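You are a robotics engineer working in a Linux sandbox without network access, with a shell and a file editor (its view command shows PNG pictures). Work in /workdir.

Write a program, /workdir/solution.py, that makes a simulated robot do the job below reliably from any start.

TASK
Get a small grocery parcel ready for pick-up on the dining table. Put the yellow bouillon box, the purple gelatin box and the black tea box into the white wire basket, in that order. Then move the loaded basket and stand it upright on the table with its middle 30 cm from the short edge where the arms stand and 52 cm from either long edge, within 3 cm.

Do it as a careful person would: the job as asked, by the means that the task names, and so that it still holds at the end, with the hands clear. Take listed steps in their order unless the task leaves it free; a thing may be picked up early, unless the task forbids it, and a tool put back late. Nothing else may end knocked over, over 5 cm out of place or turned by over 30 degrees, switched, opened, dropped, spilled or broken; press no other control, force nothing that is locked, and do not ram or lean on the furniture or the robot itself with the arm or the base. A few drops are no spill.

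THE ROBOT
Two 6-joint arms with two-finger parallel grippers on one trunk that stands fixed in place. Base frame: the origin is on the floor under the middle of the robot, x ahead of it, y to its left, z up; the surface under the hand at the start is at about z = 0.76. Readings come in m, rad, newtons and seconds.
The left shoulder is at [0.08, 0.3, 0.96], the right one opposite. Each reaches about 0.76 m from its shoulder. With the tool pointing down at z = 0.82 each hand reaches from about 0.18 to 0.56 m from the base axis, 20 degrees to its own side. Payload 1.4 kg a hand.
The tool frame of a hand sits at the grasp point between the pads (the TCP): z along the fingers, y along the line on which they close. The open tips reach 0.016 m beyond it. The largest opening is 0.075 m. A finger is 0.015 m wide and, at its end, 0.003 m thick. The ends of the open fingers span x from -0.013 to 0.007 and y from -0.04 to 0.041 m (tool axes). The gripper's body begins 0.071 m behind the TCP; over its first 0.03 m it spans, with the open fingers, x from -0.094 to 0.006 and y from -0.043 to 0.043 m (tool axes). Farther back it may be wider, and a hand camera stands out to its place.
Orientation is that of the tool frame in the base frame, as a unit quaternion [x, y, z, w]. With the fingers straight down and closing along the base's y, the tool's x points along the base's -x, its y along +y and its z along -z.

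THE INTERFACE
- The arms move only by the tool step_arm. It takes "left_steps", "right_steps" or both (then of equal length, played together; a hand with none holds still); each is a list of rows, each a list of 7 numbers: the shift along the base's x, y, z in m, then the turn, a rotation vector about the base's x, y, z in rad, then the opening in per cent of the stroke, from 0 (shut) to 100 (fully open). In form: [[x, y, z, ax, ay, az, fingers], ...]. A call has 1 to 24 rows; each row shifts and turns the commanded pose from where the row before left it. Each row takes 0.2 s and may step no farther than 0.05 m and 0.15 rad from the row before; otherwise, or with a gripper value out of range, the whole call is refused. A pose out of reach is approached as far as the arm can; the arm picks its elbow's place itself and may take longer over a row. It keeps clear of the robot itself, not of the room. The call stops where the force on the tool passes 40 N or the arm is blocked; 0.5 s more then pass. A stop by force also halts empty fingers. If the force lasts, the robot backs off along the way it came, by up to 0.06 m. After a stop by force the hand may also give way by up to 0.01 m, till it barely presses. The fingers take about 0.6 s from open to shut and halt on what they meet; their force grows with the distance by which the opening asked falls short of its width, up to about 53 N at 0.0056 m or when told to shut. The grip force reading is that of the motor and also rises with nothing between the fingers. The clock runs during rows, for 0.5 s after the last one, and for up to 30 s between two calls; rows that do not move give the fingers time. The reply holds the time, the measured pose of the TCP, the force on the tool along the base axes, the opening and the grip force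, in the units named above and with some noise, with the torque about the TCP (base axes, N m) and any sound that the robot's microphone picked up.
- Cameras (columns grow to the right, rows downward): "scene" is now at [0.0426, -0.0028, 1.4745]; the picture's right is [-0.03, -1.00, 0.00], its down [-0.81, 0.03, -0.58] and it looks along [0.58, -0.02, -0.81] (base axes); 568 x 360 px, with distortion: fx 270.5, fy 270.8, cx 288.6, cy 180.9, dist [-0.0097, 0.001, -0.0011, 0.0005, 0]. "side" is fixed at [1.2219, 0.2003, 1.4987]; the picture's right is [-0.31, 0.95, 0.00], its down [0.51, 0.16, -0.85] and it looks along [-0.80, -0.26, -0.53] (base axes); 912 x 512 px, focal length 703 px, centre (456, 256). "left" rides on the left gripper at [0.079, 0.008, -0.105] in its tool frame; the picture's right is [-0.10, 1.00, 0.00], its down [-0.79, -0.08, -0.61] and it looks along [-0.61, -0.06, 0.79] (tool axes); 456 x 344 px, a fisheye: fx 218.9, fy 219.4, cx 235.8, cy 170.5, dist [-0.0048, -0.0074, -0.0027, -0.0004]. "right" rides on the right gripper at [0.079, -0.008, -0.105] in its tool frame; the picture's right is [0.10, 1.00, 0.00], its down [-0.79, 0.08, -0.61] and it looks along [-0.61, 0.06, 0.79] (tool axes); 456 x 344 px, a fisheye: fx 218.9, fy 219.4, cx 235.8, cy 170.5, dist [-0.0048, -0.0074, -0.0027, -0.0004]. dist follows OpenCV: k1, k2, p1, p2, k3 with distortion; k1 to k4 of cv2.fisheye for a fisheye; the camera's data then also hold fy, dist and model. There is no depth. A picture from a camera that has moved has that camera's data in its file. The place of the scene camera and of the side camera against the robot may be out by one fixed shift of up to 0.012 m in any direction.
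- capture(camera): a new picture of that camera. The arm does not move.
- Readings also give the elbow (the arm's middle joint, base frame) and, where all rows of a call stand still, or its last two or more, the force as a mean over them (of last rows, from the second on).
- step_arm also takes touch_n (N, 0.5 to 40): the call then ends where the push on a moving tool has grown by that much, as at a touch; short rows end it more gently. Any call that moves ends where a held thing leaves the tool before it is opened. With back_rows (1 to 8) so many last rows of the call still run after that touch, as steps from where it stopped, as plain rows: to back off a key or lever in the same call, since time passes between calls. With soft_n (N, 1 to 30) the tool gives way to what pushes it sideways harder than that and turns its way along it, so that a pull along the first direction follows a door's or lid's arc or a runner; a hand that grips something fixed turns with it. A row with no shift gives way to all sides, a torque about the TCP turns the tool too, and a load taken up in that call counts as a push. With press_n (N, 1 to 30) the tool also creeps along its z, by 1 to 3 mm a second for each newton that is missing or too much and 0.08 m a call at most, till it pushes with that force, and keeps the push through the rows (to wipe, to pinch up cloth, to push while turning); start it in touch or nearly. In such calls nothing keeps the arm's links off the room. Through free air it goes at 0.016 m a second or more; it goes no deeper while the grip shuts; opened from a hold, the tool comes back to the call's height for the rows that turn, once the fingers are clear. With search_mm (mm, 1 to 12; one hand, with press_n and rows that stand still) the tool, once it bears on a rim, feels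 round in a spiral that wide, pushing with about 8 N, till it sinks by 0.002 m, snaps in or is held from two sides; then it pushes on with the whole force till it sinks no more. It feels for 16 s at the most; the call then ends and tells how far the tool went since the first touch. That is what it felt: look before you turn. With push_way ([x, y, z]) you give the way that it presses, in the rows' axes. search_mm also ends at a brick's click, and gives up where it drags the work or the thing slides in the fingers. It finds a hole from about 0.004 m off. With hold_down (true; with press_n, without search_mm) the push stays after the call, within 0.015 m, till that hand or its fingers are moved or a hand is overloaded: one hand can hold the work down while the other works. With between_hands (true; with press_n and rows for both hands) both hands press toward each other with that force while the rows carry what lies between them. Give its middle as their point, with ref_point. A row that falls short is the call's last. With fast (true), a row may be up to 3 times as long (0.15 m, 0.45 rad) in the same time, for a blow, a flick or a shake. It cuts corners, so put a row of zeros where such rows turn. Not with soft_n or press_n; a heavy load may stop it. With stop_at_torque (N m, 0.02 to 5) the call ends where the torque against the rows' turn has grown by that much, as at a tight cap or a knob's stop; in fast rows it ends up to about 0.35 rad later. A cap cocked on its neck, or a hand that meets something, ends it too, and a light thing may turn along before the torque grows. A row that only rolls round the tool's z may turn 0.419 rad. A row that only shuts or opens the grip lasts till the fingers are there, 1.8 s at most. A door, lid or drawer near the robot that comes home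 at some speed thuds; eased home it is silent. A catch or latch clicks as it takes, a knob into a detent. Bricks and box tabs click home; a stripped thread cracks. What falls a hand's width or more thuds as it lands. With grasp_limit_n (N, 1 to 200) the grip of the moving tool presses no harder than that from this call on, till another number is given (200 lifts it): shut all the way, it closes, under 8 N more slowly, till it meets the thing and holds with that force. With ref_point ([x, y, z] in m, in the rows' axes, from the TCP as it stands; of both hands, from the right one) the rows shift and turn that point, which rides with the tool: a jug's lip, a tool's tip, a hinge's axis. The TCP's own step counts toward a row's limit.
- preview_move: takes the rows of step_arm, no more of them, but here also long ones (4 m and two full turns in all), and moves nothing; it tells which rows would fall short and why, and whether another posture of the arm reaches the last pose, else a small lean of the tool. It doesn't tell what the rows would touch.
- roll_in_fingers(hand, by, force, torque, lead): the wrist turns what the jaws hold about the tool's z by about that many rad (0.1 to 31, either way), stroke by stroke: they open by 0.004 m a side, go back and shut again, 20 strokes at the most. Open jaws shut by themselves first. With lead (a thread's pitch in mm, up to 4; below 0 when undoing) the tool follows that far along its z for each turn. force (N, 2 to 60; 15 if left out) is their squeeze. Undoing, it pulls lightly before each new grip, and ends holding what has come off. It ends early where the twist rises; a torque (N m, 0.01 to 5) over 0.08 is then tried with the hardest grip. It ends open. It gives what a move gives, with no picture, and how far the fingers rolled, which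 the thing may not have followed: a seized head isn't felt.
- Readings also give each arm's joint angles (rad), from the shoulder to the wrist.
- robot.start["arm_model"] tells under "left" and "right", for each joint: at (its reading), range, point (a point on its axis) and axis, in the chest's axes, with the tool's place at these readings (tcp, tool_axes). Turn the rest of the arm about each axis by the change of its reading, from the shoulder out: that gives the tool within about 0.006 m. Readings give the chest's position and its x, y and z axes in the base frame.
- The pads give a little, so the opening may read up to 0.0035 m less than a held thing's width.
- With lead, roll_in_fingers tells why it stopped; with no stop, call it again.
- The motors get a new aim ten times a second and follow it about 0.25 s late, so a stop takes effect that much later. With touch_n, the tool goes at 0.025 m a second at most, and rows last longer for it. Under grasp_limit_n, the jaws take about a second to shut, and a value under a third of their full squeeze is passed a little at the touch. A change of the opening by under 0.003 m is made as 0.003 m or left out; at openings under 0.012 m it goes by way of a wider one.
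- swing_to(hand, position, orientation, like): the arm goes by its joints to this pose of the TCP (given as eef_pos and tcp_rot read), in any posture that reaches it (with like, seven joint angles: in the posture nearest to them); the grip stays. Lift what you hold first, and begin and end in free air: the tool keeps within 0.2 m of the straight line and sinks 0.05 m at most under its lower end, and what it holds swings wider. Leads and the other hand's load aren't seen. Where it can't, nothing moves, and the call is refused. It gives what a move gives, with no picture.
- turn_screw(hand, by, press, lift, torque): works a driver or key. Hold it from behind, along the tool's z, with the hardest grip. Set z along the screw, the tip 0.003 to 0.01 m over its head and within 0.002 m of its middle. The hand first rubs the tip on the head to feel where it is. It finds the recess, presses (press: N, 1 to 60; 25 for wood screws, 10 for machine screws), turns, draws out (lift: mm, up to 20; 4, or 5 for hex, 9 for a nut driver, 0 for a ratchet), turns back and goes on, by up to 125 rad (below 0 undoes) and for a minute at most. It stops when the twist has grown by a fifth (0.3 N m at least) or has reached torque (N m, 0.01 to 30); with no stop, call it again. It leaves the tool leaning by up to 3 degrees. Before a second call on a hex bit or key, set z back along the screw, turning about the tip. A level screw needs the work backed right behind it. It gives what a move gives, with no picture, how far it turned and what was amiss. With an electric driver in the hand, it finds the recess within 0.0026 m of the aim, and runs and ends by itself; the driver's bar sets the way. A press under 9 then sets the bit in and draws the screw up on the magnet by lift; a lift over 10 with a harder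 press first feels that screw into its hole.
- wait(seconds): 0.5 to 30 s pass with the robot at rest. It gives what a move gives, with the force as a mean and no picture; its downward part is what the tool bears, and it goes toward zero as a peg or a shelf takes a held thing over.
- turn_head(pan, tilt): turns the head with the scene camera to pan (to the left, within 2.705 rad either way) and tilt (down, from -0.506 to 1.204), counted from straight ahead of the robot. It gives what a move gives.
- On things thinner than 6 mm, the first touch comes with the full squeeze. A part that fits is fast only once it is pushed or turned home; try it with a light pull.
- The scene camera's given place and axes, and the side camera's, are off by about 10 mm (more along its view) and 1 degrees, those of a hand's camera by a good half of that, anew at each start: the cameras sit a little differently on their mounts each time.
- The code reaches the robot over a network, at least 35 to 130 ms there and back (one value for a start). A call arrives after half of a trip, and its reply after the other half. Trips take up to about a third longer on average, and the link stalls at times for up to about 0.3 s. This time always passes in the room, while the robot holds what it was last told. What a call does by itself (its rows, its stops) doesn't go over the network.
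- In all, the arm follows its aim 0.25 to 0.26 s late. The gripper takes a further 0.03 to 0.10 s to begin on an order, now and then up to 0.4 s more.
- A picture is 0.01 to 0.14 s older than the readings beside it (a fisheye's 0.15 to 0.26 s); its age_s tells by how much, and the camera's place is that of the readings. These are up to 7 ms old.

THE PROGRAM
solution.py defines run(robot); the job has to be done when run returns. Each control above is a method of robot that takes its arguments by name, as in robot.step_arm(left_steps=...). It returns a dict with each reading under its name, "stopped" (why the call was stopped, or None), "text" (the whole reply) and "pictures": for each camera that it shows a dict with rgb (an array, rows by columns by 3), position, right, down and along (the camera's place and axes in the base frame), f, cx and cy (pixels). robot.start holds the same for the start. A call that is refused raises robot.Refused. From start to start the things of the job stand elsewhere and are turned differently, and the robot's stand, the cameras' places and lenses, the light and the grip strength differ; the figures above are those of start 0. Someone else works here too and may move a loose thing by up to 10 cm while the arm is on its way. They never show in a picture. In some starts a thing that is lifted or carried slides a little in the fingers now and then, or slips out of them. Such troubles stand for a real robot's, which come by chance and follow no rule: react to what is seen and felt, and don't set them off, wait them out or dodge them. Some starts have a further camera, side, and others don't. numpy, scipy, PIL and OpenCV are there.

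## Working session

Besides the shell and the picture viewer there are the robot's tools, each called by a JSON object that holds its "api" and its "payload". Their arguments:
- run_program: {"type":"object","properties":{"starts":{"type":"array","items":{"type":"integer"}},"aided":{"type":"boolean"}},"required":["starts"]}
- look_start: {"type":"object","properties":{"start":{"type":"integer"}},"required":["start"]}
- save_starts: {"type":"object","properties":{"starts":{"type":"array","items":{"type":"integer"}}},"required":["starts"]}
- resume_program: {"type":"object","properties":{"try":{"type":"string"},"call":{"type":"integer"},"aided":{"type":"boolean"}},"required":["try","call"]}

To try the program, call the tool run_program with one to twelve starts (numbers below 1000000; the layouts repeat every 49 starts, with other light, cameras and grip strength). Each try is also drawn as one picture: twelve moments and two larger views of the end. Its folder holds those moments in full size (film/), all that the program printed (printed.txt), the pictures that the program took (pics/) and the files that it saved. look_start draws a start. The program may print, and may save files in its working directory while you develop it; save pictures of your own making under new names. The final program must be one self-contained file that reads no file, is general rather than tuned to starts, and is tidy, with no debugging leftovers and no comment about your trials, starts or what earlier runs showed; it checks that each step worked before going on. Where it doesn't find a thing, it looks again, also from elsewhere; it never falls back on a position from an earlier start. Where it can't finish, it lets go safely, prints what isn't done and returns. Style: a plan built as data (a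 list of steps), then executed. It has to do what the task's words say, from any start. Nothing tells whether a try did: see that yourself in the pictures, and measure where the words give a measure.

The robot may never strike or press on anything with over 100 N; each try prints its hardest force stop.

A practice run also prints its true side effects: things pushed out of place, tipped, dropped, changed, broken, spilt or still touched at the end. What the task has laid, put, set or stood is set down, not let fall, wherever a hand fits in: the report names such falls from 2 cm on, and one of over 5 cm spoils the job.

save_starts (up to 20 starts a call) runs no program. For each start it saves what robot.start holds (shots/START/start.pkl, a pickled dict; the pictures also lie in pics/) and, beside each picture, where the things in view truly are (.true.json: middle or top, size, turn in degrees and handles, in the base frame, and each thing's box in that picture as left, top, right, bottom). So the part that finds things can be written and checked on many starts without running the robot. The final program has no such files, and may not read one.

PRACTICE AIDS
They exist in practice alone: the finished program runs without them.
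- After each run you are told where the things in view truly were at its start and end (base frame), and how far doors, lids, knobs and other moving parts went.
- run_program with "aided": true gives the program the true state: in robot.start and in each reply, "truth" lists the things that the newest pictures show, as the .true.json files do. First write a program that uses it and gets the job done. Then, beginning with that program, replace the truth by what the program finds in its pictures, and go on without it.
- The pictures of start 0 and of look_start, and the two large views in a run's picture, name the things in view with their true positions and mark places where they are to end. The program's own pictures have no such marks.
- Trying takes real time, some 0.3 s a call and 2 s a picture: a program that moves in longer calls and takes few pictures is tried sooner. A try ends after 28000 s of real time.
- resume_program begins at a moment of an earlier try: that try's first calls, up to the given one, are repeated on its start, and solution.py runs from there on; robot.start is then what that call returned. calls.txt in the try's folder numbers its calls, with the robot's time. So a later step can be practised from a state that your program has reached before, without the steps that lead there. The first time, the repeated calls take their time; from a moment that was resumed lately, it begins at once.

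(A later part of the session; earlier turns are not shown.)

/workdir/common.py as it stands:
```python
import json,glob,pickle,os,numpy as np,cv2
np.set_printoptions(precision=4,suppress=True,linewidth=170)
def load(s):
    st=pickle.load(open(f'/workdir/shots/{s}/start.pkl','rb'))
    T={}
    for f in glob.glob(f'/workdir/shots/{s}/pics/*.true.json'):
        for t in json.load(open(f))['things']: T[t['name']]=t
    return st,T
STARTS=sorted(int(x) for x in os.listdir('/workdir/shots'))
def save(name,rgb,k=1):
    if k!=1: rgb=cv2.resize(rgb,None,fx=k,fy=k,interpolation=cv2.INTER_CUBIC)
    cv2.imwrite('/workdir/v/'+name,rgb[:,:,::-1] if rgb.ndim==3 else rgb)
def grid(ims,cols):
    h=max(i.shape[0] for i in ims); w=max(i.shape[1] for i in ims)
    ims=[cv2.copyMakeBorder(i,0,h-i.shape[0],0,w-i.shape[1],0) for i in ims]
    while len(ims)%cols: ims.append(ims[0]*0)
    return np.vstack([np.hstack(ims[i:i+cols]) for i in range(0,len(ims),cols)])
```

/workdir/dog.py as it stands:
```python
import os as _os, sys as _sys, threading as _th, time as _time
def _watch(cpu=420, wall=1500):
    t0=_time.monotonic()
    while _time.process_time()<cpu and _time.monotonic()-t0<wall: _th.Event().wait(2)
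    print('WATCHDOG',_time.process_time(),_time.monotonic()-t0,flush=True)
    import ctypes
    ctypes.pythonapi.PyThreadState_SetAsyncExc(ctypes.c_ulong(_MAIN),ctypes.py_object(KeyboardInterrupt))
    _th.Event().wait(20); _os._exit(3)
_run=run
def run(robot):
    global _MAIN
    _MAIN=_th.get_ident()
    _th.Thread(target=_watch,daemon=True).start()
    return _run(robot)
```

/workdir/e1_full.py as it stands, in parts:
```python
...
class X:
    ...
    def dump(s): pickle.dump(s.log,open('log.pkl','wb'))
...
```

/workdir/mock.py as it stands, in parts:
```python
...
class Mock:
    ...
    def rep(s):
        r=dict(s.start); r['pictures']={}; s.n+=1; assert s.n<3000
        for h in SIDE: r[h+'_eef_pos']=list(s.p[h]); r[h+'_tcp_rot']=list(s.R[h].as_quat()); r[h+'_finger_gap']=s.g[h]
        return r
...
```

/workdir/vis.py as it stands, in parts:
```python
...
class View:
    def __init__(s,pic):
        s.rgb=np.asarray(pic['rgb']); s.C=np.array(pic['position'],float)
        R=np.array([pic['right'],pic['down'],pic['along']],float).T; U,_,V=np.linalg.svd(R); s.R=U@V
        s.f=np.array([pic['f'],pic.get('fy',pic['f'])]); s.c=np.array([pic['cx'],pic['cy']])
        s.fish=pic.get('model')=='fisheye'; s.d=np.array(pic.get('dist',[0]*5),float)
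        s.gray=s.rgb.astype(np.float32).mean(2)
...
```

```bash
mkdir -p /workdir/src; cd /workdir/src; cat > a_geometry.py <<'E'
"""Pack three grocery boxes into a wire basket and stand the basket at its pick-up place.

The basket's wires serve as a calibration target for the arms and cameras. Everything after
that is planned in the calibrated frame, checked against fresh pictures and planned anew
when a thing is not where it was. Lengths are in m, angles in rad, poses are 4 x 4 matrices.
"""
import itertools
from dataclasses import dataclass

import cv2
import numpy as np
from scipy import optimize
from scipy.spatial.transform import Rotation

# ---------------------------------------------------------------------------- geometry

TABLE_Z = 0.76
TABLE_LENGTH, TABLE_WIDTH = 2.04, 1.04
UP = np.array([0.0, 0.0, 1.0])


def pose(position=(0, 0, 0), turn=(0, 0, 0)):
    """Pose(s) from position(s) and rotation vector(s)."""
    position, turn = np.broadcast_arrays(np.asarray(position, float), np.asarray(turn, float))
    out = np.zeros(position.shape[:-1] + (4, 4))
    out[..., :3, :3] = Rotation.from_rotvec(np.array(turn).reshape(-1, 3)).as_matrix().reshape(
        turn.shape + (3,))
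    out[..., :3, 3] = position
    out[..., 3, 3] = 1
    return out


def flat_pose(x, y, yaw, z=TABLE_Z):
    """Level pose(s), on the table unless a height is given."""
    x, y, yaw, z = np.broadcast_arrays(x, y, yaw, z)
    return pose(np.stack([x, y, z], -1), yaw[..., None] * UP)


def twist(frame):
    """Position and rotation vector of a pose, as six numbers."""
    return np.r_[frame[:3, 3], Rotation.from_matrix(frame[:3, :3]).as_rotvec()]


def inv(frame):
    return np.linalg.inv(frame)


def place(frame, points):
    """Points (..., n, 3) given in a frame, in the axes that the frame is given in."""
    return points @ np.swapaxes(frame[..., :3, :3], -1, -2) + frame[..., None, :3, 3]


def shifted(frame, by):
    out = np.array(frame)
    out[..., :3, 3] += by
    return out


def yaw_of(frame):
    return np.arctan2(frame[..., 1, 0], frame[..., 0, 0])


def norm(vectors):
    return np.sqrt(np.einsum("...i,...i", vectors, vectors))


def wrap(angle, period=2 * np.pi):
    return (angle + period / 2) % period - period / 2


def lattice(*axes):
    """Every combination of the values, one row each."""
    return np.stack(np.meshgrid(*axes, indexing="ij"), -1).reshape(-1, len(axes))


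def jacobian(function, x, step=1e-5):
    """Value and derivative of a vector function."""
    value = function(x)
    return value, np.stack([function(x + step * e) - value for e in np.eye(len(x))], -1) / step


# ---------------------------------------------------------------------------- arm kinematics

SIDE = {"left": 1.0, "right": -1.0}
ARM_BASE = {hand: np.array([0.06, 0.3 * side, 0.96]) for hand, side in SIDE.items()}
SHOULDER_OUT, UPPER_ARM, FOREARM, FOREARM_BEND, WRIST_LINK = 0.02, 0.264, 0.2522, 0.2402, 0.074
WRIST_TO_TCP = np.array([0.044, 0.0, 0.1662])
JOINT_LOW = np.array([-2.583, -1.536, 0.035, -1.536, 0.035, -2.059])
JOINT_HIGH = np.array([3.019, 2.059, 3.054, 1.536, 3.107, 2.059])
HOME_JOINTS = np.array([0.0, 0.46, 1.62, 1.06, np.pi / 2, 0.0])


def forward(hand, joints):
    """Tool pose and the places of shoulder, elbow, wrist pitch joint and wrist centre."""
    side = SIDE[hand]
    base, upper, fore, pitch, yaw, roll = (joints[..., i, None] for i in range(6))
    out = np.cos(base) * [1, 0, 0] - side * np.sin(base) * [0, 1, 0]

    def link(angle):
        return np.sin(angle) * out + np.cos(angle) * UP

    pitch = upper + fore + pitch
    shoulder = ARM_BASE[hand] + SHOULDER_OUT * out
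    elbow = shoulder + UPPER_ARM * link(upper)
    hinge = elbow + FOREARM * link(upper + fore - FOREARM_BEND)
    wrist = hinge + WRIST_LINK * link(pitch)
    z = link(pitch) * np.sin(yaw) - side * np.cross(UP, out) * np.cos(yaw)
    x = link(pitch + np.pi / 2)
    x = x * np.cos(roll) - side * np.cross(z, x) * np.sin(roll)
    tool = np.zeros(joints.shape[:-1] + (4, 4))
    tool[..., :3, :3] = np.stack([x, np.cross(z, x), z], -1)
    tool[..., :3, 3] = wrist + tool[..., :3, :3] @ WRIST_TO_TCP
    tool[..., 3, 3] = 1
    return tool, np.stack([shoulder, elbow, hinge, wrist], -2)


def inverse(hand, tool):
    """Joint angles for tool pose(s); NaN where the arm is too short."""
    side = SIDE[hand]
    x, z = tool[..., :3, 0], tool[..., :3, 2]
    wrist = tool[..., :3, 3] - tool[..., :3, :3] @ WRIST_TO_TCP - ARM_BASE[hand]
    base = np.arctan2(wrist[..., 1], wrist[..., 0])
    out = np.stack([np.cos(base), np.sin(base), 0 * base], -1)
    pitch = np.arctan2((z * out).sum(-1), z[..., 2]) % (2 * np.pi)
    yaw = np.arccos(np.clip(-side * (z * np.cross(UP, out)).sum(-1), -1, 1))
    ahead = norm(wrist[..., :2]) - SHOULDER_OUT - WRIST_LINK * np.sin(pitch)
    height = wrist[..., 2] - WRIST_LINK * np.cos(pitch)
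    cosine = (ahead ** 2 + height ** 2 - UPPER_ARM ** 2 - FOREARM ** 2) / (2 * UPPER_ARM * FOREARM)
    bend = np.arccos(np.where(np.abs(cosine) <= 1, cosine, np.nan))
    upper = np.arctan2(ahead, height) - np.arctan2(FOREARM * np.sin(bend),
                                                   UPPER_ARM + FOREARM * np.cos(bend))
    fore = bend + FOREARM_BEND
    x0 = out * np.cos(pitch)[..., None] - UP * np.sin(pitch)[..., None]
    roll = np.arctan2((x * np.cross(z, x0)).sum(-1), (x * x0).sum(-1))
    return np.stack([-side * base, upper, fore, pitch - upper - fore, yaw, -side * roll], -1)


def within_limits(joints, margin=0.04):
    """Whether the joints are off their stops and the elbow is short of straight."""
    inside = (joints > JOINT_LOW + margin) & (joints < JOINT_HIGH - margin)
    return inside.all(-1) & (joints[..., 2] > FOREARM_BEND + 6 * margin)


def tool_pose(position, heading, tilt, roll=0.0):
    """Tool pointing down, swung up by tilt toward the heading and rolled about its own z."""
    heading, tilt, roll = (np.asarray(a, float)[..., None] for a in (heading, tilt, roll))
    return pose(position, heading * UP) @ pose(turn=(np.pi - tilt) * [0, 1, 0]) @ pose(turn=roll * UP)


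E
cat > b_camera.py <<'E'
# ---------------------------------------------------------------------------- pictures


def sample(image, pixels):
    """Bilinear values of an image at pixels (..., 2)."""
    flat = pixels.reshape(-1, 2).astype(np.float32)
    rows = np.vstack([flat, np.zeros((1024 - len(flat) % 1024, 2), np.float32)]).reshape(-1, 1024, 2)
    values = cv2.remap(image, rows, None, cv2.INTER_LINEAR, borderMode=cv2.BORDER_REPLICATE)
    return values.reshape(-1, *image.shape[2:])[:len(flat)].reshape(pixels.shape[:-1] + image.shape[2:])


def blur(image, sigma):
    return cv2.GaussianBlur(image.astype(np.float32), (0, 0), sigma)


class View:
    """One picture with its lens, the pose it was given with and the pose it is believed to have."""

    def __init__(self, camera, picture, joints=None):
        self.camera, self.joints = camera, joints
        self.rgb = np.asarray(picture["rgb"], np.float32)
        self.gray = self.rgb.mean(2)
        axes = np.array([picture["right"], picture["down"], picture["along"]], float).T
        self.given = pose(picture["position"], Rotation.from_matrix(axes).as_rotvec())
        self.pose = self.given
        self.focal = np.array([picture["f"], picture.get("fy", picture["f"])])
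        self.centre = np.array([picture["cx"], picture["cy"]])
        self.fisheye = picture.get("model") == "fisheye"
        self.dist = np.array(picture.get("dist", np.zeros(5)), float)
        self.free = np.ones(self.gray.shape, np.float32)

    def pixels(self, points):
        """Pixels of points in the camera's own axes, and whether they are in the picture."""
        x, y, z = np.moveaxis(points, -1, 0)
        k = self.dist
        if self.fisheye:
            radius = np.hypot(x, y) + 1e-9
            angle = np.arctan2(radius, z)
            scale = angle * np.polyval(np.r_[k[3::-1], 1], angle ** 2) / radius
            u, v, inside = x * scale, y * scale, angle < 1.0
        else:
            x, y = x / np.maximum(z, 0.01), y / np.maximum(z, 0.01)
            r2 = x * x + y * y
            scale = np.polyval([k[4], k[1], k[0], 1], r2)
            u = x * scale + 2 * k[2] * x * y + k[3] * (r2 + 2 * x * x)
            v = y * scale + 2 * k[3] * x * y + k[2] * (r2 + 2 * y * y)
            inside = (z > 0.05) & (r2 < 2.5)
        pixels = np.stack([u, v], -1) * self.focal + self.centre
        return pixels, inside & ((pixels > 1) & (pixels < np.array(self.gray.shape[::-1]) - 2)).all(-1)

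    def visible(self, points):
        """As pixels(), but a point that the robot hides counts as out of the picture."""
        pixels, inside = self.pixels(points)
        return pixels, inside & (sample(self.free, pixels) > 0.5)

    def project(self, points):
        """Pixels of points in the base frame, and whether they can be seen."""
        return self.visible((points - self.pose[:3, 3]) @ self.pose[:3, :3])

    def hide(self, corners):
        """Mark the convex body with these corners (base frame) as blocking the view."""
        corners = place(inv(self.pose), corners)
        points = ((corners[:, None] + corners) / 2).reshape(-1, 3)
        points = points[points[:, 2] > (0.15 if self.fisheye else 0.45) * norm(points)]
        if len(points) > 2:
            hull = cv2.convexHull(np.round(self.pixels(points)[0]).astype(np.int32))
            cv2.fillConvexPoly(self.free, hull, 0.0)


MAP_STEP = 0.005
MAP_X, MAP_Y = np.arange(0.1, 1.15, MAP_STEP), np.arange(-0.85, 0.85, MAP_STEP)


def top_view(view, image, height):
    """An image of the view laid out on a level plane (rows x, columns y); zero where unseen."""
    pixels, seen = view.project(lattice(MAP_X, MAP_Y, [height]))
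    return (sample(image, pixels) * seen).astype(np.float32).reshape(len(MAP_X), len(MAP_Y))


def peaks(score, count, spacing):
    """Indices of the highest values of a top view that lie some way apart."""
    size = 2 * int(spacing / MAP_STEP) + 1
    tops = np.argwhere((score >= cv2.dilate(score, np.ones((size, size), np.uint8))) & (score > 0))
    return tops[np.argsort(-score[tuple(tops.T)])[:count]]


# ---------------------------------------------------------------------------- the basket in a picture

# Basket frame: origin under its middle, y along its length.
BASKET_HALF = np.array([0.1, 0.18])
BASKET_CORNER, BASKET_FLOOR, BASKET_RIM = 0.025, 0.006, 0.154
HANDLE_OUT, HANDLE_HALF, HANDLE_Z = 0.192, 0.05, 0.166
CROSS_WIRES, LONG_WIRES = np.linspace(-0.14, 0.1, 5), np.linspace(-0.07, 0.065, 4)


def basket_wires():
    """Points along the basket's wires, with the wire's direction and radius at each."""
    (a, b), wires = BASKET_HALF, []
    for s in (1, -1):
        for z in (0.004, BASKET_RIM):
            wires += [((s * a, -0.15, z), (s * a, 0.15, z), 0.003),
                      ((-0.07, s * b, z), (0.07, s * b, z), 0.003)]
        wires += [((-0.04, s * HANDLE_OUT, HANDLE_Z), (0.04, s * HANDLE_OUT, HANDLE_Z), 0.004)]
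        wires += [((s * a, y, 0.02), (s * a, y, 0.145), 0.002) for y in CROSS_WIRES]
        wires += [((x, s * b, 0.02), (x, s * b, 0.145), 0.002) for x in LONG_WIRES]
    wires += [((-0.085, y, 0.001), (0.085, y, 0.001), 0.002) for y in CROSS_WIRES]
    wires += [((x, -0.165, 0.004), (x, 0.165, 0.004), 0.002) for x in LONG_WIRES]
    rows = []
    for start, end, radius in wires:
        run = np.subtract(end, start)
        count = round(norm(run) / 0.018)
        rows += [np.r_[start + run * (i + 0.5) / count, run / norm(run), radius] for i in range(count)]
    rows = np.array(rows)
    return rows[:, :3], rows[:, 3:6], rows[:, 6]


WIRE_POINTS, WIRE_WAYS, WIRE_RADII = basket_wires()


@dataclass
class Sighting:
    """The basket's pose in a camera's axes, with the information that the picture holds on it."""
    pose: np.ndarray
    information: np.ndarray
    matched: int
    share: float

    @property
    def good(self):
        return self.matched >= 70 and self.share >= 0.45


def line_image(view):
    """High on thin white lines."""
    whiteness = blur(view.rgb.min(2), 0.7)
    size = 11 if view.fisheye else 7
    return np.clip(cv2.morphologyEx(whiteness, cv2.MORPH_TOPHAT, np.ones((size, size), np.uint8)) - 8, 0, 50)


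def match_wires(view, basket, reach):
    """For each wire point, the middle of the nearest bright line across it."""
    points = place(basket, WIRE_POINTS)
    pixels, seen = view.visible(points)
    along = view.pixels(place(basket, WIRE_POINTS + 1e-3 * WIRE_WAYS))[0] - pixels
    along /= norm(along)[:, None] + 1e-9
    across = along[:, ::-1] * [-1, 1]
    half = np.maximum(WIRE_RADII * view.focal[0] / norm(points), 0.7)[:, None]
    steps = np.arange(-reach, reach + 0.1, 0.5)

    def profile(offset):
        at = pixels[:, None] + across[:, None] * (steps + offset)[..., None]
        return sum(sample(view.gray, at + along[:, None] * k) for k in (-1.5, 0, 1.5)) / 3

    middle = sum(profile(k * half) for k in (-0.55, 0, 0.55)) / 3
    left, right = profile(half + 1.5), profile(-half - 1.5)
    ridge, contrast = middle - (left + right) / 2, middle - np.maximum(left, right)
    best = np.argmax(np.minimum(ridge, 2 * contrast) * (1 - 0.3 * (steps / reach) ** 2), 1)
    rows, best = np.arange(len(points)), np.clip(best, 1, len(steps) - 2)
    before, top, after = (ridge[rows, best + k] for k in (-1, 0, 1))
    offset = steps[best] + 0.5 * np.clip(
        (before - after) / (2 * np.minimum(before - 2 * top + after, -1e-3)), -1, 1)
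    found = seen & (contrast[rows, best] > 10) & (np.abs(offset) < reach - 0.4)
    return pixels + across * offset[:, None], across, found, seen


def fit_basket(view, guess, spread):
    """Pull the wire model onto the picture from a guess (camera axes) with this covariance."""
    basket, stiffness = guess, np.linalg.inv(spread)
    for reach in (6, 6, 5, 4, 3, 3, 2, 2):
        target, across, found, seen = match_wires(view, basket, reach)
        if found.sum() < 20:
            return Sighting(guess, np.eye(6), 0, 0.0)

        def misses(x):
            pixels = view.pixels(place(basket @ pose(x[:3], x[3:]), WIRE_POINTS[found]))[0]
            return ((pixels - target[found]) * across[found]).sum(1)

        for _ in range(2):
            error, slope = jacobian(misses, np.zeros(6))
            weighted = slope.T / (1 + (4 * error / reach) ** 2) / 0.6 ** 2
            step = -np.linalg.solve(weighted @ slope + stiffness,
                                    weighted @ error + stiffness @ twist(inv(guess) @ basket))
            basket = basket @ pose(step[:3], step[3:])
    matched = int((np.abs(error) < 0.7).sum())
    return Sighting(basket, weighted @ slope, matched, matched / max(seen.sum(), 1))


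def best_sighting(view, guesses, spread):
    fits = [fit_basket(view, guess, spread) for guess in guesses]
    return max(fits, key=lambda fit: fit.matched * fit.share, default=Sighting(np.eye(4), np.eye(6), 0, 0.0))


def track_basket(view, expected, spread, rng):
    """Find the basket about an expected pose (camera axes) that is uncertain by this covariance."""
    fit = fit_basket(view, expected, 4 * spread)
    if fit.good and fit.share > 0.65:
        return fit
    draws = rng.multivariate_normal(np.zeros(6), 2 * spread, 6000)
    guesses = expected @ pose(draws[:, :3], draws[:, 3:])
    lines = line_image(view)
    pixels, seen = view.visible(place(guesses, WIRE_POINTS[::3]))
    score = (sample(blur(lines, 2) - blur(lines, 7), pixels) * seen).sum(1)
    return best_sighting(view, [expected, *guesses[np.argsort(-score)[:12]]], 4 * spread)


def search_basket(view, spread):
    """Find the basket anywhere on the table, by its floor and rim in two top views."""
    lines, size = line_image(view), 45
    planes = []
    for height in (0.004, BASKET_RIM):
        top = top_view(view, lines, TABLE_Z + height)
        planes.append((blur(top, 1) - blur(top, 4), WIRE_POINTS[np.abs(WIRE_POINTS[:, 2] - height) < 0.004]))
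    yaws, scores = np.radians(np.arange(-180, 180, 4)), []
    for yaw in yaws:
        scores.append(0)
        for top, points in planes:
            cells = np.round(place(flat_pose(0, 0, yaw), points)[:, :2] / MAP_STEP).astype(int) + size
            pattern = np.zeros((2 * size + 1, 2 * size + 1), np.float32)
            pattern[tuple(cells.T)] = len(points) ** -0.5
            scores[-1] = scores[-1] + cv2.filter2D(top, -1, pattern, borderType=cv2.BORDER_CONSTANT)
    scores = np.array(scores)
    guesses = [inv(view.pose) @ flat_pose(MAP_X[i], MAP_Y[j], yaws[scores[:, i, j].argmax()] + flip)
               for i, j in peaks(scores.max(0), 5, 0.015) for flip in (0, np.pi)]
    return best_sighting(view, guesses, spread)


# ---------------------------------------------------------------------------- calibration


class Calibration:
    """A Kalman filter over the errors of the arms and cameras and the basket's place.

    Per arm: six joint offsets, a shift of the whole arm and the pose error of its camera.
    """
    PARTS = {"left": slice(0, 15), "right": slice(15, 30), "scene": slice(30, 36), "basket": slice(36, 39)}
    ARM_SIGMA = np.r_[np.radians([0.7, 0.6, 0.7, 3.5, 3.5, 3.5]), [0.005] * 3,
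                      0.004, 0.004, 0.01, np.radians([0.6, 0.6, 0.4])]
    SCENE_SIGMA = np.r_[0.009, 0.009, 0.016, np.radians([1.0, 1.0, 0.7])]
    PICTURE_SIGMA = np.r_[[0.0008] * 3, np.radians([0.18] * 3)]

    def __init__(self):
        self.state = np.zeros(39)
        self.covariance = np.diag(np.r_[self.ARM_SIGMA, self.ARM_SIGMA, self.SCENE_SIGMA, 1, 1, 1] ** 2)
        self.rng = np.random.default_rng(0)

    def arm_errors(self, hand, state=None):
        """Joint offsets, and the shift that goes with them."""
        errors = (self.state if state is None else state)[self.PARTS[hand]]
        at_home = forward(hand, np.array([HOME_JOINTS, HOME_JOINTS + errors[:6]]))[0][:, :3, 3]
        return errors[:6], errors[6:9] + at_home[0] - at_home[1]

    def tool(self, hand, joints, state=None):
        """The true tool pose at these joint readings."""
        offsets, shift = self.arm_errors(hand, state)
        return shifted(forward(hand, joints + offsets)[0], shift)

    def joints(self, hand, tool):
        """The joint readings at which the tool truly has this pose."""
        offsets, shift = self.arm_errors(hand)
        return inverse(hand, shifted(tool, -shift)) - offsets

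    def camera(self, view, state=None):
        """The true pose of the camera that took a picture."""
        error = (self.state if state is None else state)[self.PARTS[view.camera]][-6:]
        mounted = view.given @ pose(error[:3], error[3:])
        if view.camera not in SIDE:
            return mounted
        return self.tool(view.camera, view.joints, state) @ inv(forward(view.camera, view.joints)[0]) @ mounted

    def basket(self, state=None):
        return flat_pose(*(self.state if state is None else state)[self.PARTS["basket"]])

    def loosen_basket(self, shift, turn):
        """Allow for the basket having moved by about this much."""
        self.covariance[self.PARTS["basket"], self.PARTS["basket"]] += np.diag([shift, shift, turn]) ** 2

    def linearise(self, view, sighted, state):
        """Miss of the expected basket from a sighted one, its derivative, and the picture's own noise."""
        miss, slope = jacobian(lambda x: twist(inv(sighted) @ inv(self.camera(view, x)) @ self.basket(x)), state)
        wobble = jacobian(lambda x: twist(inv(sighted) @ pose(x[:3], x[3:]) @ sighted), np.zeros(6))[1]
        wobble = wobble * self.PICTURE_SIGMA * (1 if view.camera in SIDE else 0.3)
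        return miss, slope, wobble @ wobble.T

    def absorb(self, view, sighting):
        """Update the filter with a sighting, unless it contradicts what is known."""
        state = self.state
        for _ in range(3):
            miss, slope, noise = self.linearise(view, sighting.pose, state)
            miss = miss + slope @ (self.state - state)
            total = slope @ self.covariance @ slope.T + noise + np.linalg.inv(sighting.information + np.eye(6))
            gain = self.covariance @ slope.T @ np.linalg.inv(total)
            state = self.state - gain @ miss
        self.surprise = miss @ np.linalg.solve(total, miss)
        if self.surprise > 45:
            return False
        self.state = state
        self.covariance = self.covariance - gain @ total @ gain.T
        return True

    def track(self, view):
        """Learn from a picture that shows the basket where it is believed to be."""
        expected = inv(self.camera(view)) @ self.basket()
        _, slope, noise = self.linearise(view, expected, self.state)
        self.last = sighting = track_basket(view, expected, slope @ self.covariance @ slope.T + noise, self.rng)
        return sighting.good and self.absorb(view, sighting)

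    def relocate(self, view):
        """Find the basket in a picture wherever it stands."""
        self.last = sighting = search_basket(view, np.diag([0.03, 0.03, 0.02, 0.03, 0.03, 0.1]) ** 2)
        if not sighting.good:
            return False
        before = self.state.copy(), self.covariance.copy()
        found = self.camera(view) @ sighting.pose
        self.state[self.PARTS["basket"]] = found[0, 3], found[1, 3], yaw_of(found)
        self.loosen_basket(0.2, 1.0)
        if self.absorb(view, sighting):
            return True
        self.state, self.covariance = before
        return False


E
cd ..; cat src/a_geometry.py src/b_camera.py > core.py; cat > t1.py <<'E'
from common import *; from core import *; import time
rng=np.random.default_rng(0)
for h in SIDE:
    q=rng.uniform([-1,-.5,.5,-1,.5,-2],[1,1,2,1,2.5,2],(5,6)); print(abs(inverse(h,forward(h,q)[0])-q).max())
t=time.time(); E=[]
for s in STARTS:
    st,T=load(s); c=Calibration(); v=View('scene',st['pictures']['scene']); ok=c.relocate(v); b=T['freezer basket']
    e=np.r_[(c.state[36:38]-b['centre'][:2])*1000,np.degrees(wrap(c.state[38]-np.radians(b['yaw'])))]; E.append(np.r_[e,c.last.matched,c.last.share,c.surprise])
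    if not ok or abs(e).max()>25 or c.last.share<.6: print(s,ok,E[-1].round(2))
print(np.std(E,0),np.min(E,0),np.max(E,0),time.time()-t)
for run in ['007_start0','007_start7','007_start10']:
    log=pickle.load(open(f'runs/{run}/log.pkl','rb')); b=[t for t in log[0][2]['truth'] if t['name']=='freezer basket'][0]['centre']; c=Calibration(); out=[]
    for name,k,r in log:
        if name!='capture': last=r; continue
        h=k['camera']; v=View(h,r['pictures'][h],np.array(last[h+'_joint angles'])[[0,1,3,4,5,6]] if h in SIDE else None)
        ok=c.track(v) if h in SIDE else c.relocate(v); out.append(f"{'' if ok else 'X'}{c.last.matched}/{c.last.share:.2f}/{c.surprise:.0f}")
        if len(out) in (5,7,17,21,23,33): p=c.PARTS[h]; print('  ',h,np.degrees(c.state[p][:6]).round(1),(c.state[p][6:12]*1000).round(1),'sd',(np.sqrt(np.diag(c.covariance))[p][9:12]*1000).round(1))
    print(run,' '.join(out),(c.state[36:38]-b[:2])*1000,np.degrees(c.state[38]))
    pickle.dump(c,open(f'runs/{run}/cal.pkl','wb'))
print(time.time()-t)
E
timeout 550 python3 t1.py
```

```text
6.283185307179586
8.881784197001252e-16
14 True [-11.95  11.06   0.44 203.     0.58   1.39]
42 True [-25.63  -9.79   0.41 326.     0.93   0.37]
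[ 8.5525  8.3117  0.459  34.1049  0.0972  1.1305] [-25.6311 -20.9804  -1.2377 203.       0.5783   0.0462] [ 11.9239  16.8557   0.9513 348.       0.9915   5.3413] 44.31173229217529
   left [-0.4  0.  -0.2  0.1 -2.2  5.8] [-1.1 -0.6  1.2 -4.5 -2.  -8.6] sd [1.9 2.3 2.5]
   left [-0.4 -0.1 -0.4  0.3 -2.1  5.9] [-0.9 -0.5  0.5 -4.5 -1.5 -9.2] sd [1.5 1.9 1.3]
   left [-0.4 -0.2 -0.  -0.  -2.   5.8] [-1.  -0.6  0.2 -4.2 -1.1 -9.7] sd [1.2 1.1 0.7]
   right [ 0.  -0.4 -0.4 -5.4 -0.4 -3.3] [-1.1  0.9 -0.3  2.3 -1.4  5.5] sd [2.6 2.4 3. ]
   right [ 0.1 -0.1 -0.4 -5.8 -0.2 -3.1] [-1.3  0.9 -0.9  2.  -1.7  5.4] sd [1.5 2.2 1.2]
   right [ 0.1 -0.2 -0.2 -5.9 -0.2 -3.1] [-1.1  1.1 -1.6  2.3 -1.3  4.5] sd [1.1 1.2 0.8]
007_start0 331/0.94/0 175/0.69/6 177/0.95/2 260/0.77/1 271/0.77/3 302/0.86/3 233/0.66/1 241/0.69/2 255/0.84/2 229/0.65/3 246/0.70/1 276/0.85/2 254/0.72/3 251/0.72/1 237/0.75/2 215/0.73/5 265/0.75/3 X170/0.56/47 228/0.65/5 236/0.68/1 222/0.70/2 230/0.95/4 245/0.77/1 286/0.81/4 239/0.68/1 234/0.85/3 264/0.75/3 199/0.84/6 309/0.88/6 256/0.86/3 227/0.75/1 241/0.69/1 252/0.88/4 [-0.7219  0.2755] -0.17527242784497607
   left [ 0.3  0.3 -0.3  3.   0.3 -1.3] [-1.2 -1.3 -3.1 -0.2 -3.4  9.9] sd [2.8 2.6 3.5]
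   left [ 0.3  0.2 -0.3  3.   0.2 -1.4] [-1.3 -1.3 -2.5  0.3 -3.4 10.8] sd [2.3 1.9 2.1]
   left [ 0.2  0.3 -0.2  2.7  0.3 -1.3] [-1.2 -0.6 -2.1 -1.5 -3.6 13.1] sd [1.2 1.  0.8]
   right [-0.7 -0.3 -0.1  0.3 -1.5  3.9] [ 1.  -0.8 -3.   3.1  0.4 -4.6] sd [2.5 2.4 2.4]
   right [-0.5 -0.4  0.   0.2 -1.4  4.1] [ 1.5 -0.1 -2.4  4.2 -0.9 -6.2] sd [1.7 2.  1.5]
   right [-0.5 -0.2  0.1 -0.1 -1.4  4. ] [ 0.6 -0.6 -0.8  4.3 -2.6 -3.9] sd [1.3 1.1 0.8]
007_start7 326/0.93/1 231/0.85/4 222/0.63/6 254/0.72/2 215/0.83/2 174/0.68/6 241/0.69/3 233/0.66/3 225/0.64/5 201/0.73/1 182/0.52/3 208/0.85/6 269/0.77/2 233/0.68/2 218/0.62/4 266/0.76/5 238/0.68/4 223/0.85/2 211/0.60/2 307/0.87/3 294/0.84/3 257/0.87/4 232/0.81/4 217/0.62/1 241/0.79/3 248/0.90/6 311/0.89/7 309/0.88/3 217/0.92/4 247/0.86/2 249/0.84/3 201/0.90/2 170/0.93/3 [ 0.4914 -2.1589] -0.04355486461460124
   left [ 0.   0.3 -0.4  0.   0.2 -1.4] [-0.5  0.2 -4.4 -0.1 -5.7  1.3] sd [1.7 2.2 2. ]
   left [ 0.   0.2 -0.3 -0.   0.2 -1.5] [-0.4  0.1 -4.8  0.5 -5.1  0.3] sd [1.4 1.9 1.3]
   left [ 0.1  0.4 -0.3 -0.2 -0.  -1.3] [-0.2  0.4 -3.  -0.7 -7.   0.4] sd [1.1 1.  0.7]
   right [0.1 0.6 0.  1.7 0.5 1. ] [-1.6 -2.6 -0.6  5.1  0.2  2.9] sd [2.5 2.3 1.9]
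   right [ 0.1  0.5 -0.1  2.1  0.6  0.9] [-0.8 -0.7 -3.3  3.9  0.2 -1.4] sd [1.5 1.6 1.3]
   right [0.1 0.3 0.2 1.9 0.6 0.8] [-1.  -0.5 -2.6  3.8  0.5 -1.5] sd [1.1 1.1 0.7]
007_start10 307/0.87/1 311/0.89/3 278/0.79/4 278/0.91/1 283/0.88/3 190/0.86/3 227/0.65/5 218/0.62/9 270/0.85/4 205/0.70/3 225/0.64/8 261/0.75/4 202/0.58/3 170/0.69/2 225/0.64/3 196/0.66/2 219/0.77/2 279/0.85/1 289/0.83/10 271/0.83/2 285/0.81/1 310/0.92/22 289/0.96/11 300/0.87/5 253/0.85/15 272/0.83/5 211/0.60/10 275/0.88/4 192/0.85/5 209/0.90/10 255/0.73/10 290/0.83/3 261/0.74/4 [ 1.462  -0.1305] -0.2164642869029549
64.67702412605286
```

```bash
cd /workdir; cat > t2.py <<'E'
from common import *; from core import *
ims=[]
for run,h in [('007_start0','right'),('007_start7','left'),('007_start10','left'),('007_start10','right')]:
    log=pickle.load(open(f'runs/{run}/log.pkl','rb')); st=log[0][2]; c=pickle.load(open(f'runs/{run}/cal.pkl','rb'))
    for cam in ('side','scene'):
        v=View(cam,st['pictures'][cam]); f=search_basket(v,np.diag([0.03, 0.03, 0.02, 0.03, 0.03, 0.1]) ** 2); v.pose=c.basket()@inv(f.pose)
        if cam=='scene' and run!='007_start7': continue
        q=np.array(st[h+'_joint angles'])[[0,1,3,4,5,6]]; T=c.tool(h,q); k=4.5*700/v.focal[0]*norm(T[:3,3]-v.pose[:3,3])/1.2
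        im=cv2.resize((255*(v.rgb/255)**.6).astype(np.uint8),None,fx=k,fy=k,interpolation=cv2.INTER_CUBIC); px=lambda P:np.round((v.project(place(T,np.array(P,float)))[0]+.5)*k-.5).astype(int)
        for z in (-.071,-.101):
            cv2.polylines(im,[px([[.006,.043,z],[.006,-.043,z],[-.094,-.043,z],[-.094,.043,z]])],True,(255,0,0),1)
        for y in (-.0375,.0375): cv2.polylines(im,[px([[.007,y,.016],[-.013,y,.016]])],False,(0,255,0),2)
        cv2.polylines(im,[px([[-.044,0,-.1],[-.044,0,-.166]])],False,(0,255,255),1)
        cv2.circle(im,tuple(px([[.079,.008*SIDE[h],-.105]])[0]),5,(255,255,0),1)
        m=px([[-.02,0,-.1]])[0]; im=cv2.copyMakeBorder(im,400,400,400,400,0); ims.append(im[m[1]+400-300:m[1]+400+270,m[0]+400-270:m[0]+400+270])
save('a.png',grid(ims,3))
E
timeout 300 python3 t2.py
```

```text
(no output)
```

View /workdir/v/a.png

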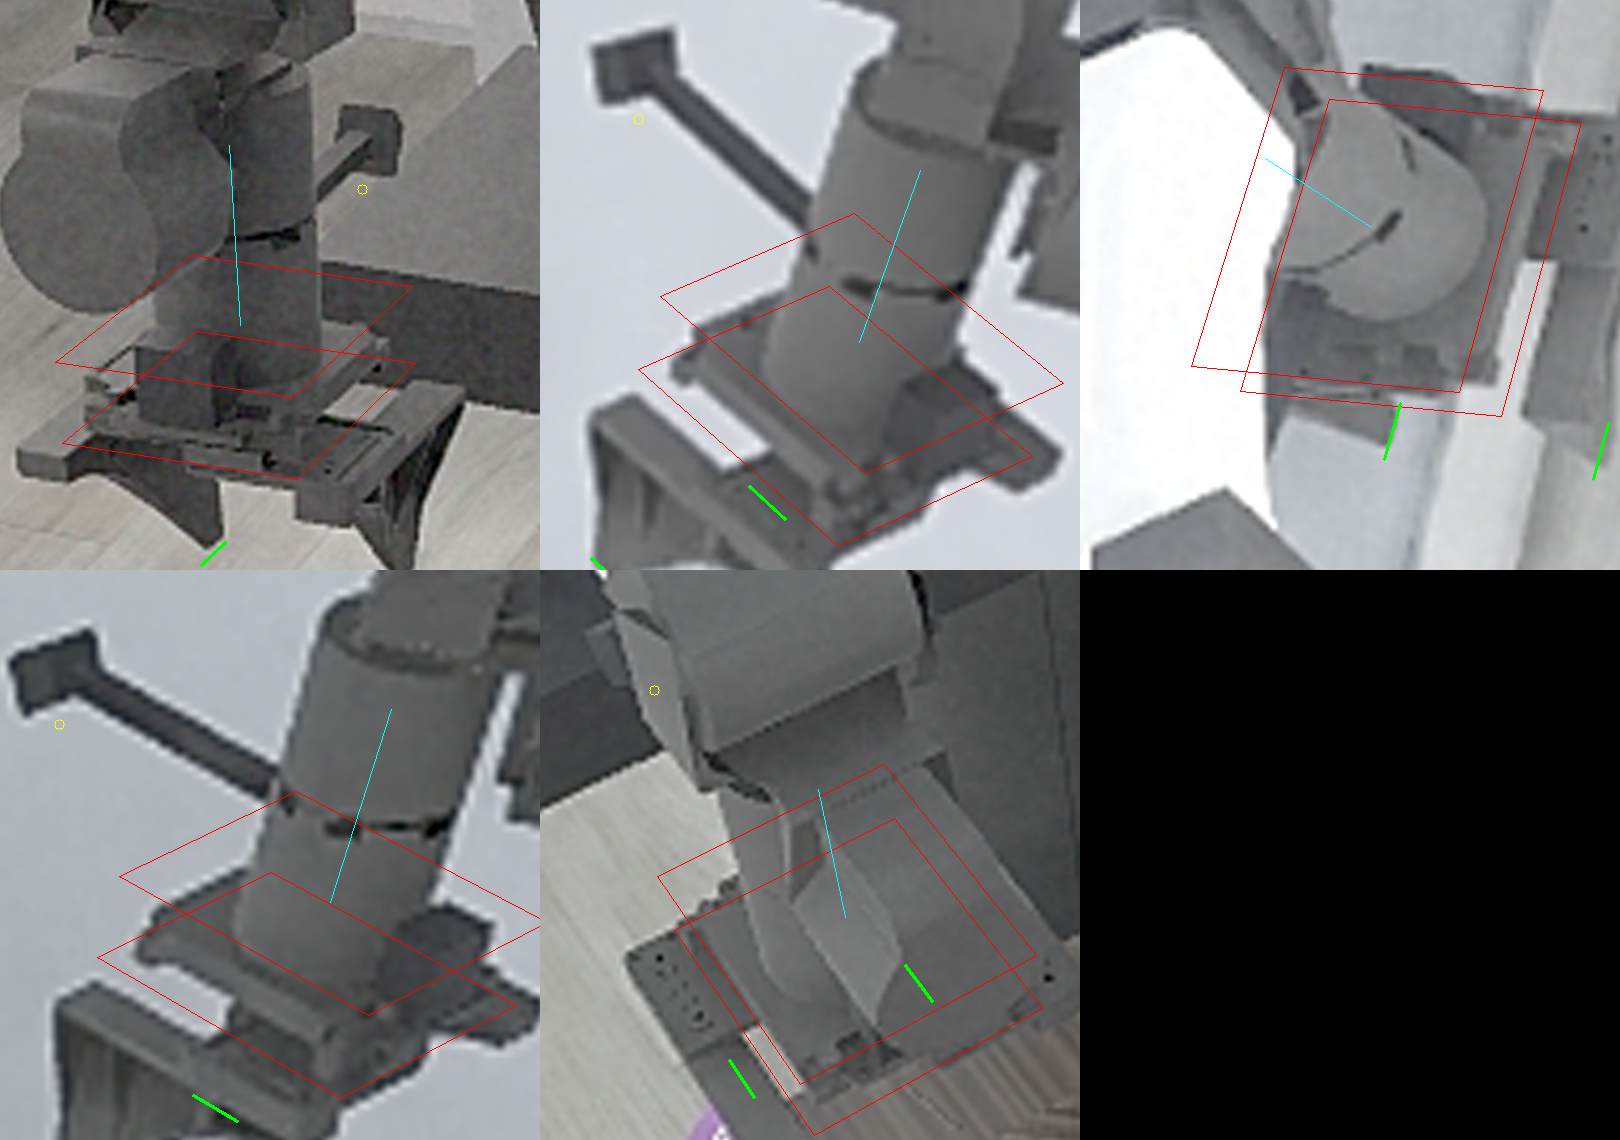

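```bash
cd /workdir; cat > xlib2.py <<'E'
import pickle,time
class X:
    def __init__(s,robot):
        s.r=robot; s.last=robot.start; s.log=[('start',None,robot.start)]; s.grip={'left':100,'right':100}; s.cal=Calibration()
        s.aim={h:s.read(h) for h in SIDE}; s.T={t['name']:t for t in robot.start.get('truth',[])}
    def read(s,h): return pose(s.last[h+'_eef_pos'],Rotation.from_quat(s.last[h+'_tcp_rot']).as_rotvec())
    def q(s,h): return np.delete(s.last[h+'_joint angles'],2)
    def tool(s,h): return s.cal.tool(h,s.q(h))
    def call(s,name,**k):
        r=getattr(s.r,name)(**k); s.log.append((name,k,r))
        if 'left_eef_pos' in r: s.last=r
        for t in r.get('truth',[]): s.T[t['name']]=t
        return r
    def look(s,cam):
        r=s.call('capture',camera=cam); v=View(cam,r['pictures'][cam],s.q(cam) if cam in SIDE else None)
        if cam!='side': v.pose=s.cal.camera(v)
        return v
    def play(s,paths,hold=1,**k):
        rows={}
        for h,P in paths.items():
            rows[h]=[]
            for T in P:
                rows[h].append([*(T[:3,3]-s.aim[h][:3,3]).tolist(),*Rotation.from_matrix(T[:3,:3]@s.aim[h][:3,:3].T).as_rotvec().tolist(),float(s.grip[h])]); s.aim[h]=T
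            rows[h]+=[[0,0,0,0,0,0,float(s.grip[h])]]*hold
        for i in range(0,len(rows[h]),24):
            r=s.call('step_arm',**{h+'_steps':rows[h][i:i+24] for h in rows},**k)
            if 'out of reach' in r['text']: print('REACH',[l for l in r['text'].split('\n') if 'reach' in l])
            if r['stopped']:
                print('STOP',r['stopped']); s.aim.update({h:s.read(h) for h in rows}); break
        return r
    def joint(s,goals,**k):
        goals={h:(s.cal.joints(h,g) if g.ndim==2 else g) for h,g in goals.items()}
        assert all(within_limits(g,.01) for g in goals.values()),goals
        Q={h:np.nan_to_num(inverse(h,s.aim[h]),nan=0) for h in goals}
        n=max(int(max(abs(goals[h]-Q[h]).max()/.06,abs((goals[h]-Q[h])[1:4].sum())/.06))+1 for h in goals)
        return s.play({h:forward(h,np.linspace(Q[h],goals[h],n+1)[1:])[0] for h in goals},**k)
    def line(s,goals,v=.015,**k):
        G={h:forward(h,s.cal.joints(h,g))[0] for h,g in goals.items()}; assert all(np.isfinite(g).all() for g in G.values())
        D={h:np.r_[G[h][:3,3]-s.aim[h][:3,3],Rotation.from_matrix(G[h][:3,:3]@s.aim[h][:3,:3].T).as_rotvec()] for h in G}
        n=max(int(max(norm(d[:3])/v,norm(d[3:])/.08))+1 for d in D.values())
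        return s.play({h:[shifted(pose(turn=d[3:]*t)@shifted(s.aim[h],-s.aim[h][:3,3]),s.aim[h][:3,3]+d[:3]*t) for t in np.arange(1,n+1)/n] for h,d in D.items()},**k)
    def settle(s,h,goal,n=3):
        G=forward(h,s.cal.joints(h,goal))[0]
        for i in range(n):
            R=s.read(h); d=np.r_[G[:3,3]-R[:3,3],Rotation.from_matrix(G[:3,:3]@R[:3,:3].T).as_rotvec()]
            if norm(d[:3])<.0012: break
            s.call('step_arm',**{h+'_steps':[[*d.tolist(),float(s.grip[h])]]})
        s.aim[h]=G; return (s.tool(h)[:3,3]-goal[:3,3])*1000
    def fingers(s,h,pc,**k):
        s.grip[h]=pc; return s.play({h:[]},hold=2,**k)
    def park(s):
        s.line({h:shifted(s.tool(h),[0,0,.965-s.tool(h)[2,3]]) for h in SIDE},v=.03)
        s.joint(s.PARK)
    PARK={h:np.array([-.5,-.35,1.85,1.3,np.pi/2,0.]) for h in SIDE}
    def calibrate(s,n=6,hands=SIDE):
        s.park(); assert s.cal.relocate(s.look('scene')); rng=np.random.default_rng(1); b=s.cal.basket()[:3,3]+[0,0,.08]
        for h in hands:
            q=rng.uniform([-.6,-.6,.6,.2,.6,-1.7],[1.2,.8,2.3,1.45,2.5,1.7],(40000,6)); T=forward(h,q)[0]; c=place(T,np.array([[.079,0,-.105]]))[:,0]
            ok=(T[:,2,3]>1.0)&(T[:,2,3]<1.12)&(c[:,2]>1.02)&(T[:,0,3]>.27)&(abs(T[:,1,3]-.2*SIDE[h])<.27)&(((b-c)*(T[:,:3,:3]@[-.4,0,.917])).sum(1)>.93*norm(b-c))
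            q=q[ok]; ch=[np.argmin(norm(q-s.q(h)))]
            for i in range(n-1): ch.append(np.argmax(norm(q[:,None]-q[ch]).min(1)))
            out=[]
            for i in ch:
                s.joint({h:q[i]}); ok=s.cal.track(s.look(h)); out.append(f"{'' if ok else 'X'}{s.cal.last.matched}/{s.cal.last.share:.2f}")
            print(h,*out); s.joint({h:s.PARK[h]})
    def thing(s,name):
        t=s.T[name]; return flat_pose(t['centre'][0],t['centre'][1],np.radians(t['yaw']),t['centre'][2])
    def dump(s): pickle.dump((s.log,s.cal.state),open('log.pkl','wb'))
E
cat > e2.py <<'E'
def run(robot):
    x=X(robot); x.calibrate(8); side=robot.start['pictures']['side']
    for h in SIDE:
        x.joint({h:tool_pose([.45,.3*SIDE[h],1.12],.3*SIDE['left'],1.0)})
        for g in (0,33,66,100): x.fingers(h,g); x.look(h)
        if h=='left':
            p=np.array([.45,.16,1.1]); d=p+[0,0,.06]-side['position']; hd=np.arctan2(-d[1],-d[0]); tl=np.arctan2(-d[2],norm(d[:2]))
            for roll,g in ((0,100),(np.pi/2,100),(np.pi/2,0),(0,0)):
                x.joint({h:tool_pose(p,hd,tl,roll)}); x.fingers(h,g); x.look('side')
            x.fingers(h,100)
        x.joint({h:x.PARK[h]})
        for p,hd,tl in (([.4,.4*SIDE[h],.98],0,.1),([.42,.45*SIDE[h],1.0],.6*SIDE[h],.35)):
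            x.joint({h:tool_pose(p,hd,tl)}); x.look(h)
        x.joint({h:x.PARK[h]})
    x.look('side'); x.dump()
E
sed -i "s/r\[h+'_finger_gap'\]=s.g\[h\]/r[h+'_finger_gap']=s.g[h]; r[h+'_joint angles']=list(np.insert(ik(h,s.p[h],s.R[h].as_matrix())[0],2,0))/" mock.py
cat core.py xlib2.py e2.py dog.py > solution.py; timeout 130 python3 mock.py 31 0 2>&1 | tail
```

```text
                    ~~~~~^^^
  File "/workdir/solution.py", line 567, in run
    return _run(robot)
  File "/workdir/solution.py", line 547, in run
    x.joint({h:tool_pose(p,hd,tl,roll)}); x.fingers(h,g); x.look('side')
    ~~~~~~~^^^^^^^^^^^^^^^^^^^^^^^^^^^^^
  File "/workdir/solution.py", line 503, in joint
    assert all(within_limits(g,.01) for g in goals.values()),goals
           ~~~^^^^^^^^^^^^^^^^^^^^^^^^^^^^^^^^^^^^^^^^^^^^^^
AssertionError: {'left': array([0.3765, 0.5429, 0.6242, 1.5766, 1.7555, 0.4119])}
```

```bash
cd /workdir; sed -i 's/p=np.array(\[.45,.16,1.1\])/p=np.array([.42,.16,1.03])/' e2.py; cat core.py xlib2.py e2.py dog.py > solution.py; timeout 130 python3 mock.py 31 0 2>&1 | tail
```

```text
left X115/0.34 X115/0.34 X115/0.34 X116/0.34 X116/0.34 X116/0.34 X117/0.34 X115/0.34
right 192/0.85 190/0.84 192/0.85 192/0.85 189/0.83 191/0.84 192/0.85 191/0.84
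MOCK OK 31 calls 72 pics 34
left 192/0.58 X194/0.59 X194/0.59 X193/0.58 X126/0.36 X192/0.58 195/0.59 196/0.59
right 194/0.81 X194/0.81 X194/0.81 X195/0.81 193/0.80 X194/0.80 193/0.80 X195/0.81
MOCK OK 0 calls 70 pics 34
```

{"api": "run_program", "payload": {"starts": [31,16,25], "aided": true}}

```text
start 31: the program ran to its end; ended at 230 s after 106 calls; force stops 0; side effects: none; picture: runs/008_start31/film.png
truly, at the start (base frame, m): bouillon box middle [0.578, 0.349, 0.796], turned 156.0 degrees; chest basket top [0.54, 0.106, 0.766], turned 0.0 degrees; box of gelatin middle [0.435, -0.15, 0.797], turned 97.0 degrees; box of black tea middle [0.679, -0.276, 0.797], turned 122.0 degrees; freezer basket middle [0.54, 0.106, 0.845], turned 0.0 degrees
truly, at the end (base frame, m): bouillon box middle [0.578, 0.349, 0.796], turned 156.0 degrees; chest basket top [0.54, 0.106, 0.766], turned 0.0 degrees; box of gelatin middle [0.435, -0.15, 0.797], turned 97.0 degrees; box of black tea middle [0.679, -0.276, 0.797], turned 122.0 degrees; freezer basket middle [0.54, 0.106, 0.845], turned 0.0 degrees; dining table top [1.36, -0.07, 0.76], turned -90.0 degrees
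left 199/0.57 306/0.87 268/0.82 274/0.78 244/0.70 274/0.79 256/0.73 291/0.83
right 300/0.85 281/0.80 287/0.93 267/0.87 281/0.87 234/0.67 279/0.79 280/0.83

start 16: the program ran to its end; ended at 228 s after 103 calls; force stops 0; side effects: none; picture: runs/008_start16/film.png
truly, at the start (base frame, m): bouillon box middle [0.509, 0.226, 0.796], turned -137.0 degrees; chest basket top [0.451, -0.036, 0.766], turned 0.0 degrees; box of gelatin middle [0.472, -0.428, 0.797], turned -57.0 degrees; box of black tea middle [0.625, -0.321, 0.797], turned 173.0 degrees; freezer basket middle [0.451, -0.036, 0.845], turned 0.0 degrees; dining table top [1.31, 0.03, 0.76], turned -90.0 degrees
truly, at the end (base frame, m): bouillon box middle [0.509, 0.226, 0.796], turned -137.0 degrees; chest basket top [0.451, -0.036, 0.766], turned 0.0 degrees; box of gelatin middle [0.472, -0.428, 0.797], turned -57.0 degrees; box of black tea middle [0.625, -0.321, 0.797], turned 173.0 degrees; freezer basket middle [0.451, -0.036, 0.845], turned 0.0 degrees; dining table top [1.31, 0.03, 0.76], turned -90.0 degrees
left 175/0.50 281/0.85 247/0.70 240/0.68 224/0.64 178/0.64 252/0.73 231/0.73
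right 313/0.89 169/0.70 270/0.77 291/0.83 279/0.79 315/0.95 267/0.76 288/0.90

start 25: the program ran to its end; ended at 201 s after 98 calls; force stops 0; side effects: none; picture: runs/008_start25/film.png
truly, at the start (base frame, m): bouillon box middle [0.446, 0.211, 0.796], turned 80.0 degrees; chest basket top [0.444, -0.049, 0.766], turned 0.0 degrees; box of gelatin middle [0.404, -0.451, 0.797], turned 29.0 degrees; box of black tea middle [0.677, -0.246, 0.797], turned 20.0 degrees; freezer basket middle [0.444, -0.049, 0.845], turned 0.0 degrees
truly, at the end (base frame, m): bouillon box middle [0.446, 0.211, 0.796], turned 80.0 degrees; chest basket top [0.444, -0.049, 0.766], turned 0.0 degrees; box of gelatin middle [0.404, -0.451, 0.797], turned 29.0 degrees; box of black tea middle [0.677, -0.246, 0.797], turned 20.0 degrees; freezer basket middle [0.444, -0.049, 0.845], turned 0.0 degrees; dining table top [1.36, -0.02, 0.76], turned -90.0 degrees
left 205/0.58 200/0.91 239/0.76 257/0.73 255/0.78 204/0.58 238/0.68 219/0.69
right 302/0.86 214/0.66 246/0.70 278/0.80 280/0.80 185/0.92 217/0.90 276/0.79
```

```bash
cd /workdir; cat >> common.py <<'E'
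def views(run):
    from core import View,Calibration,SIDE
    log,state=pickle.load(open(f'/workdir/runs/{run}/log.pkl','rb')); c=Calibration(); c.state=state; out=[]
    for i,(name,k,r) in enumerate(log):
        if name!='capture': last=r; continue
        h=k['camera']; v=View(h,r['pictures'][h],np.delete(last[h+'_joint angles'],2) if h in SIDE else None)
        if h!='side': v.pose=c.camera(v)
        v.last=last; v.i=i; v.truth={t['name']:t for t in r.get('truth',[])}; out.append(v)
    return c,out,log
E
cat > t3.py <<'E'
from common import *; from core import *
c,V,log=views('008_start16'); S=[v for v in V if v.camera=='side']
f=search_basket(S[-1],np.diag([0.03, 0.03, 0.02, 0.03, 0.03, 0.1]) ** 2); P=c.basket()@inv(f.pose); ims=[]
for v,ax in zip(S[:4],(1,0,0,1)):
    v.pose=P; T=c.tool('left',np.delete(v.last['left_joint angles'],2)); k=.0006
    a=np.arange(-.13,.11,k); z=np.arange(-.27,.03,k); G=lattice(z,a); Q=np.zeros((len(G),3)); Q[:,2]=G[:,0]; Q[:,ax]=G[:,1]
    if ax==1: Q[:,0]=-.02
    im=sample(v.rgb,v.project(place(T,Q))[0]).reshape(len(z),len(a),3); im=(255*(im/255)**.55).astype(np.uint8).copy()
    for t in np.arange(-.12,.11,.02): u=int((t-a[0])/k); im[::3,u]=(255,0,0) if abs(t)<.001 else (0,120,255); cv2.putText(im,f'{t*100:.0f}',(u-8,12),0,.4,(200,0,0))
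    for t in np.arange(-.26,.03,.02): u=int((t-z[0])/k); im[u,::3]=(255,0,0) if abs(t)<.001 else (0,120,255); cv2.putText(im,f'{t*100:.0f}',(0,u),0,.4,(200,0,0))
    ims.append(im)
save('a.png',grid(ims,4))
L=[v for v in V if v.camera=='left'][8:12]
save('b.png',grid([cv2.resize((255*(v.rgb[120:330,80:410]/255)**.7).astype(np.uint8),None,fx=2,fy=2,interpolation=cv2.INTER_CUBIC) for v in L[::3]],2)); print([v.last['left_finger_gap'] for v in L])
E
timeout 300 python3 t3.py
```

```text
[0.0, 0.0251, 0.0491, 0.075]
```

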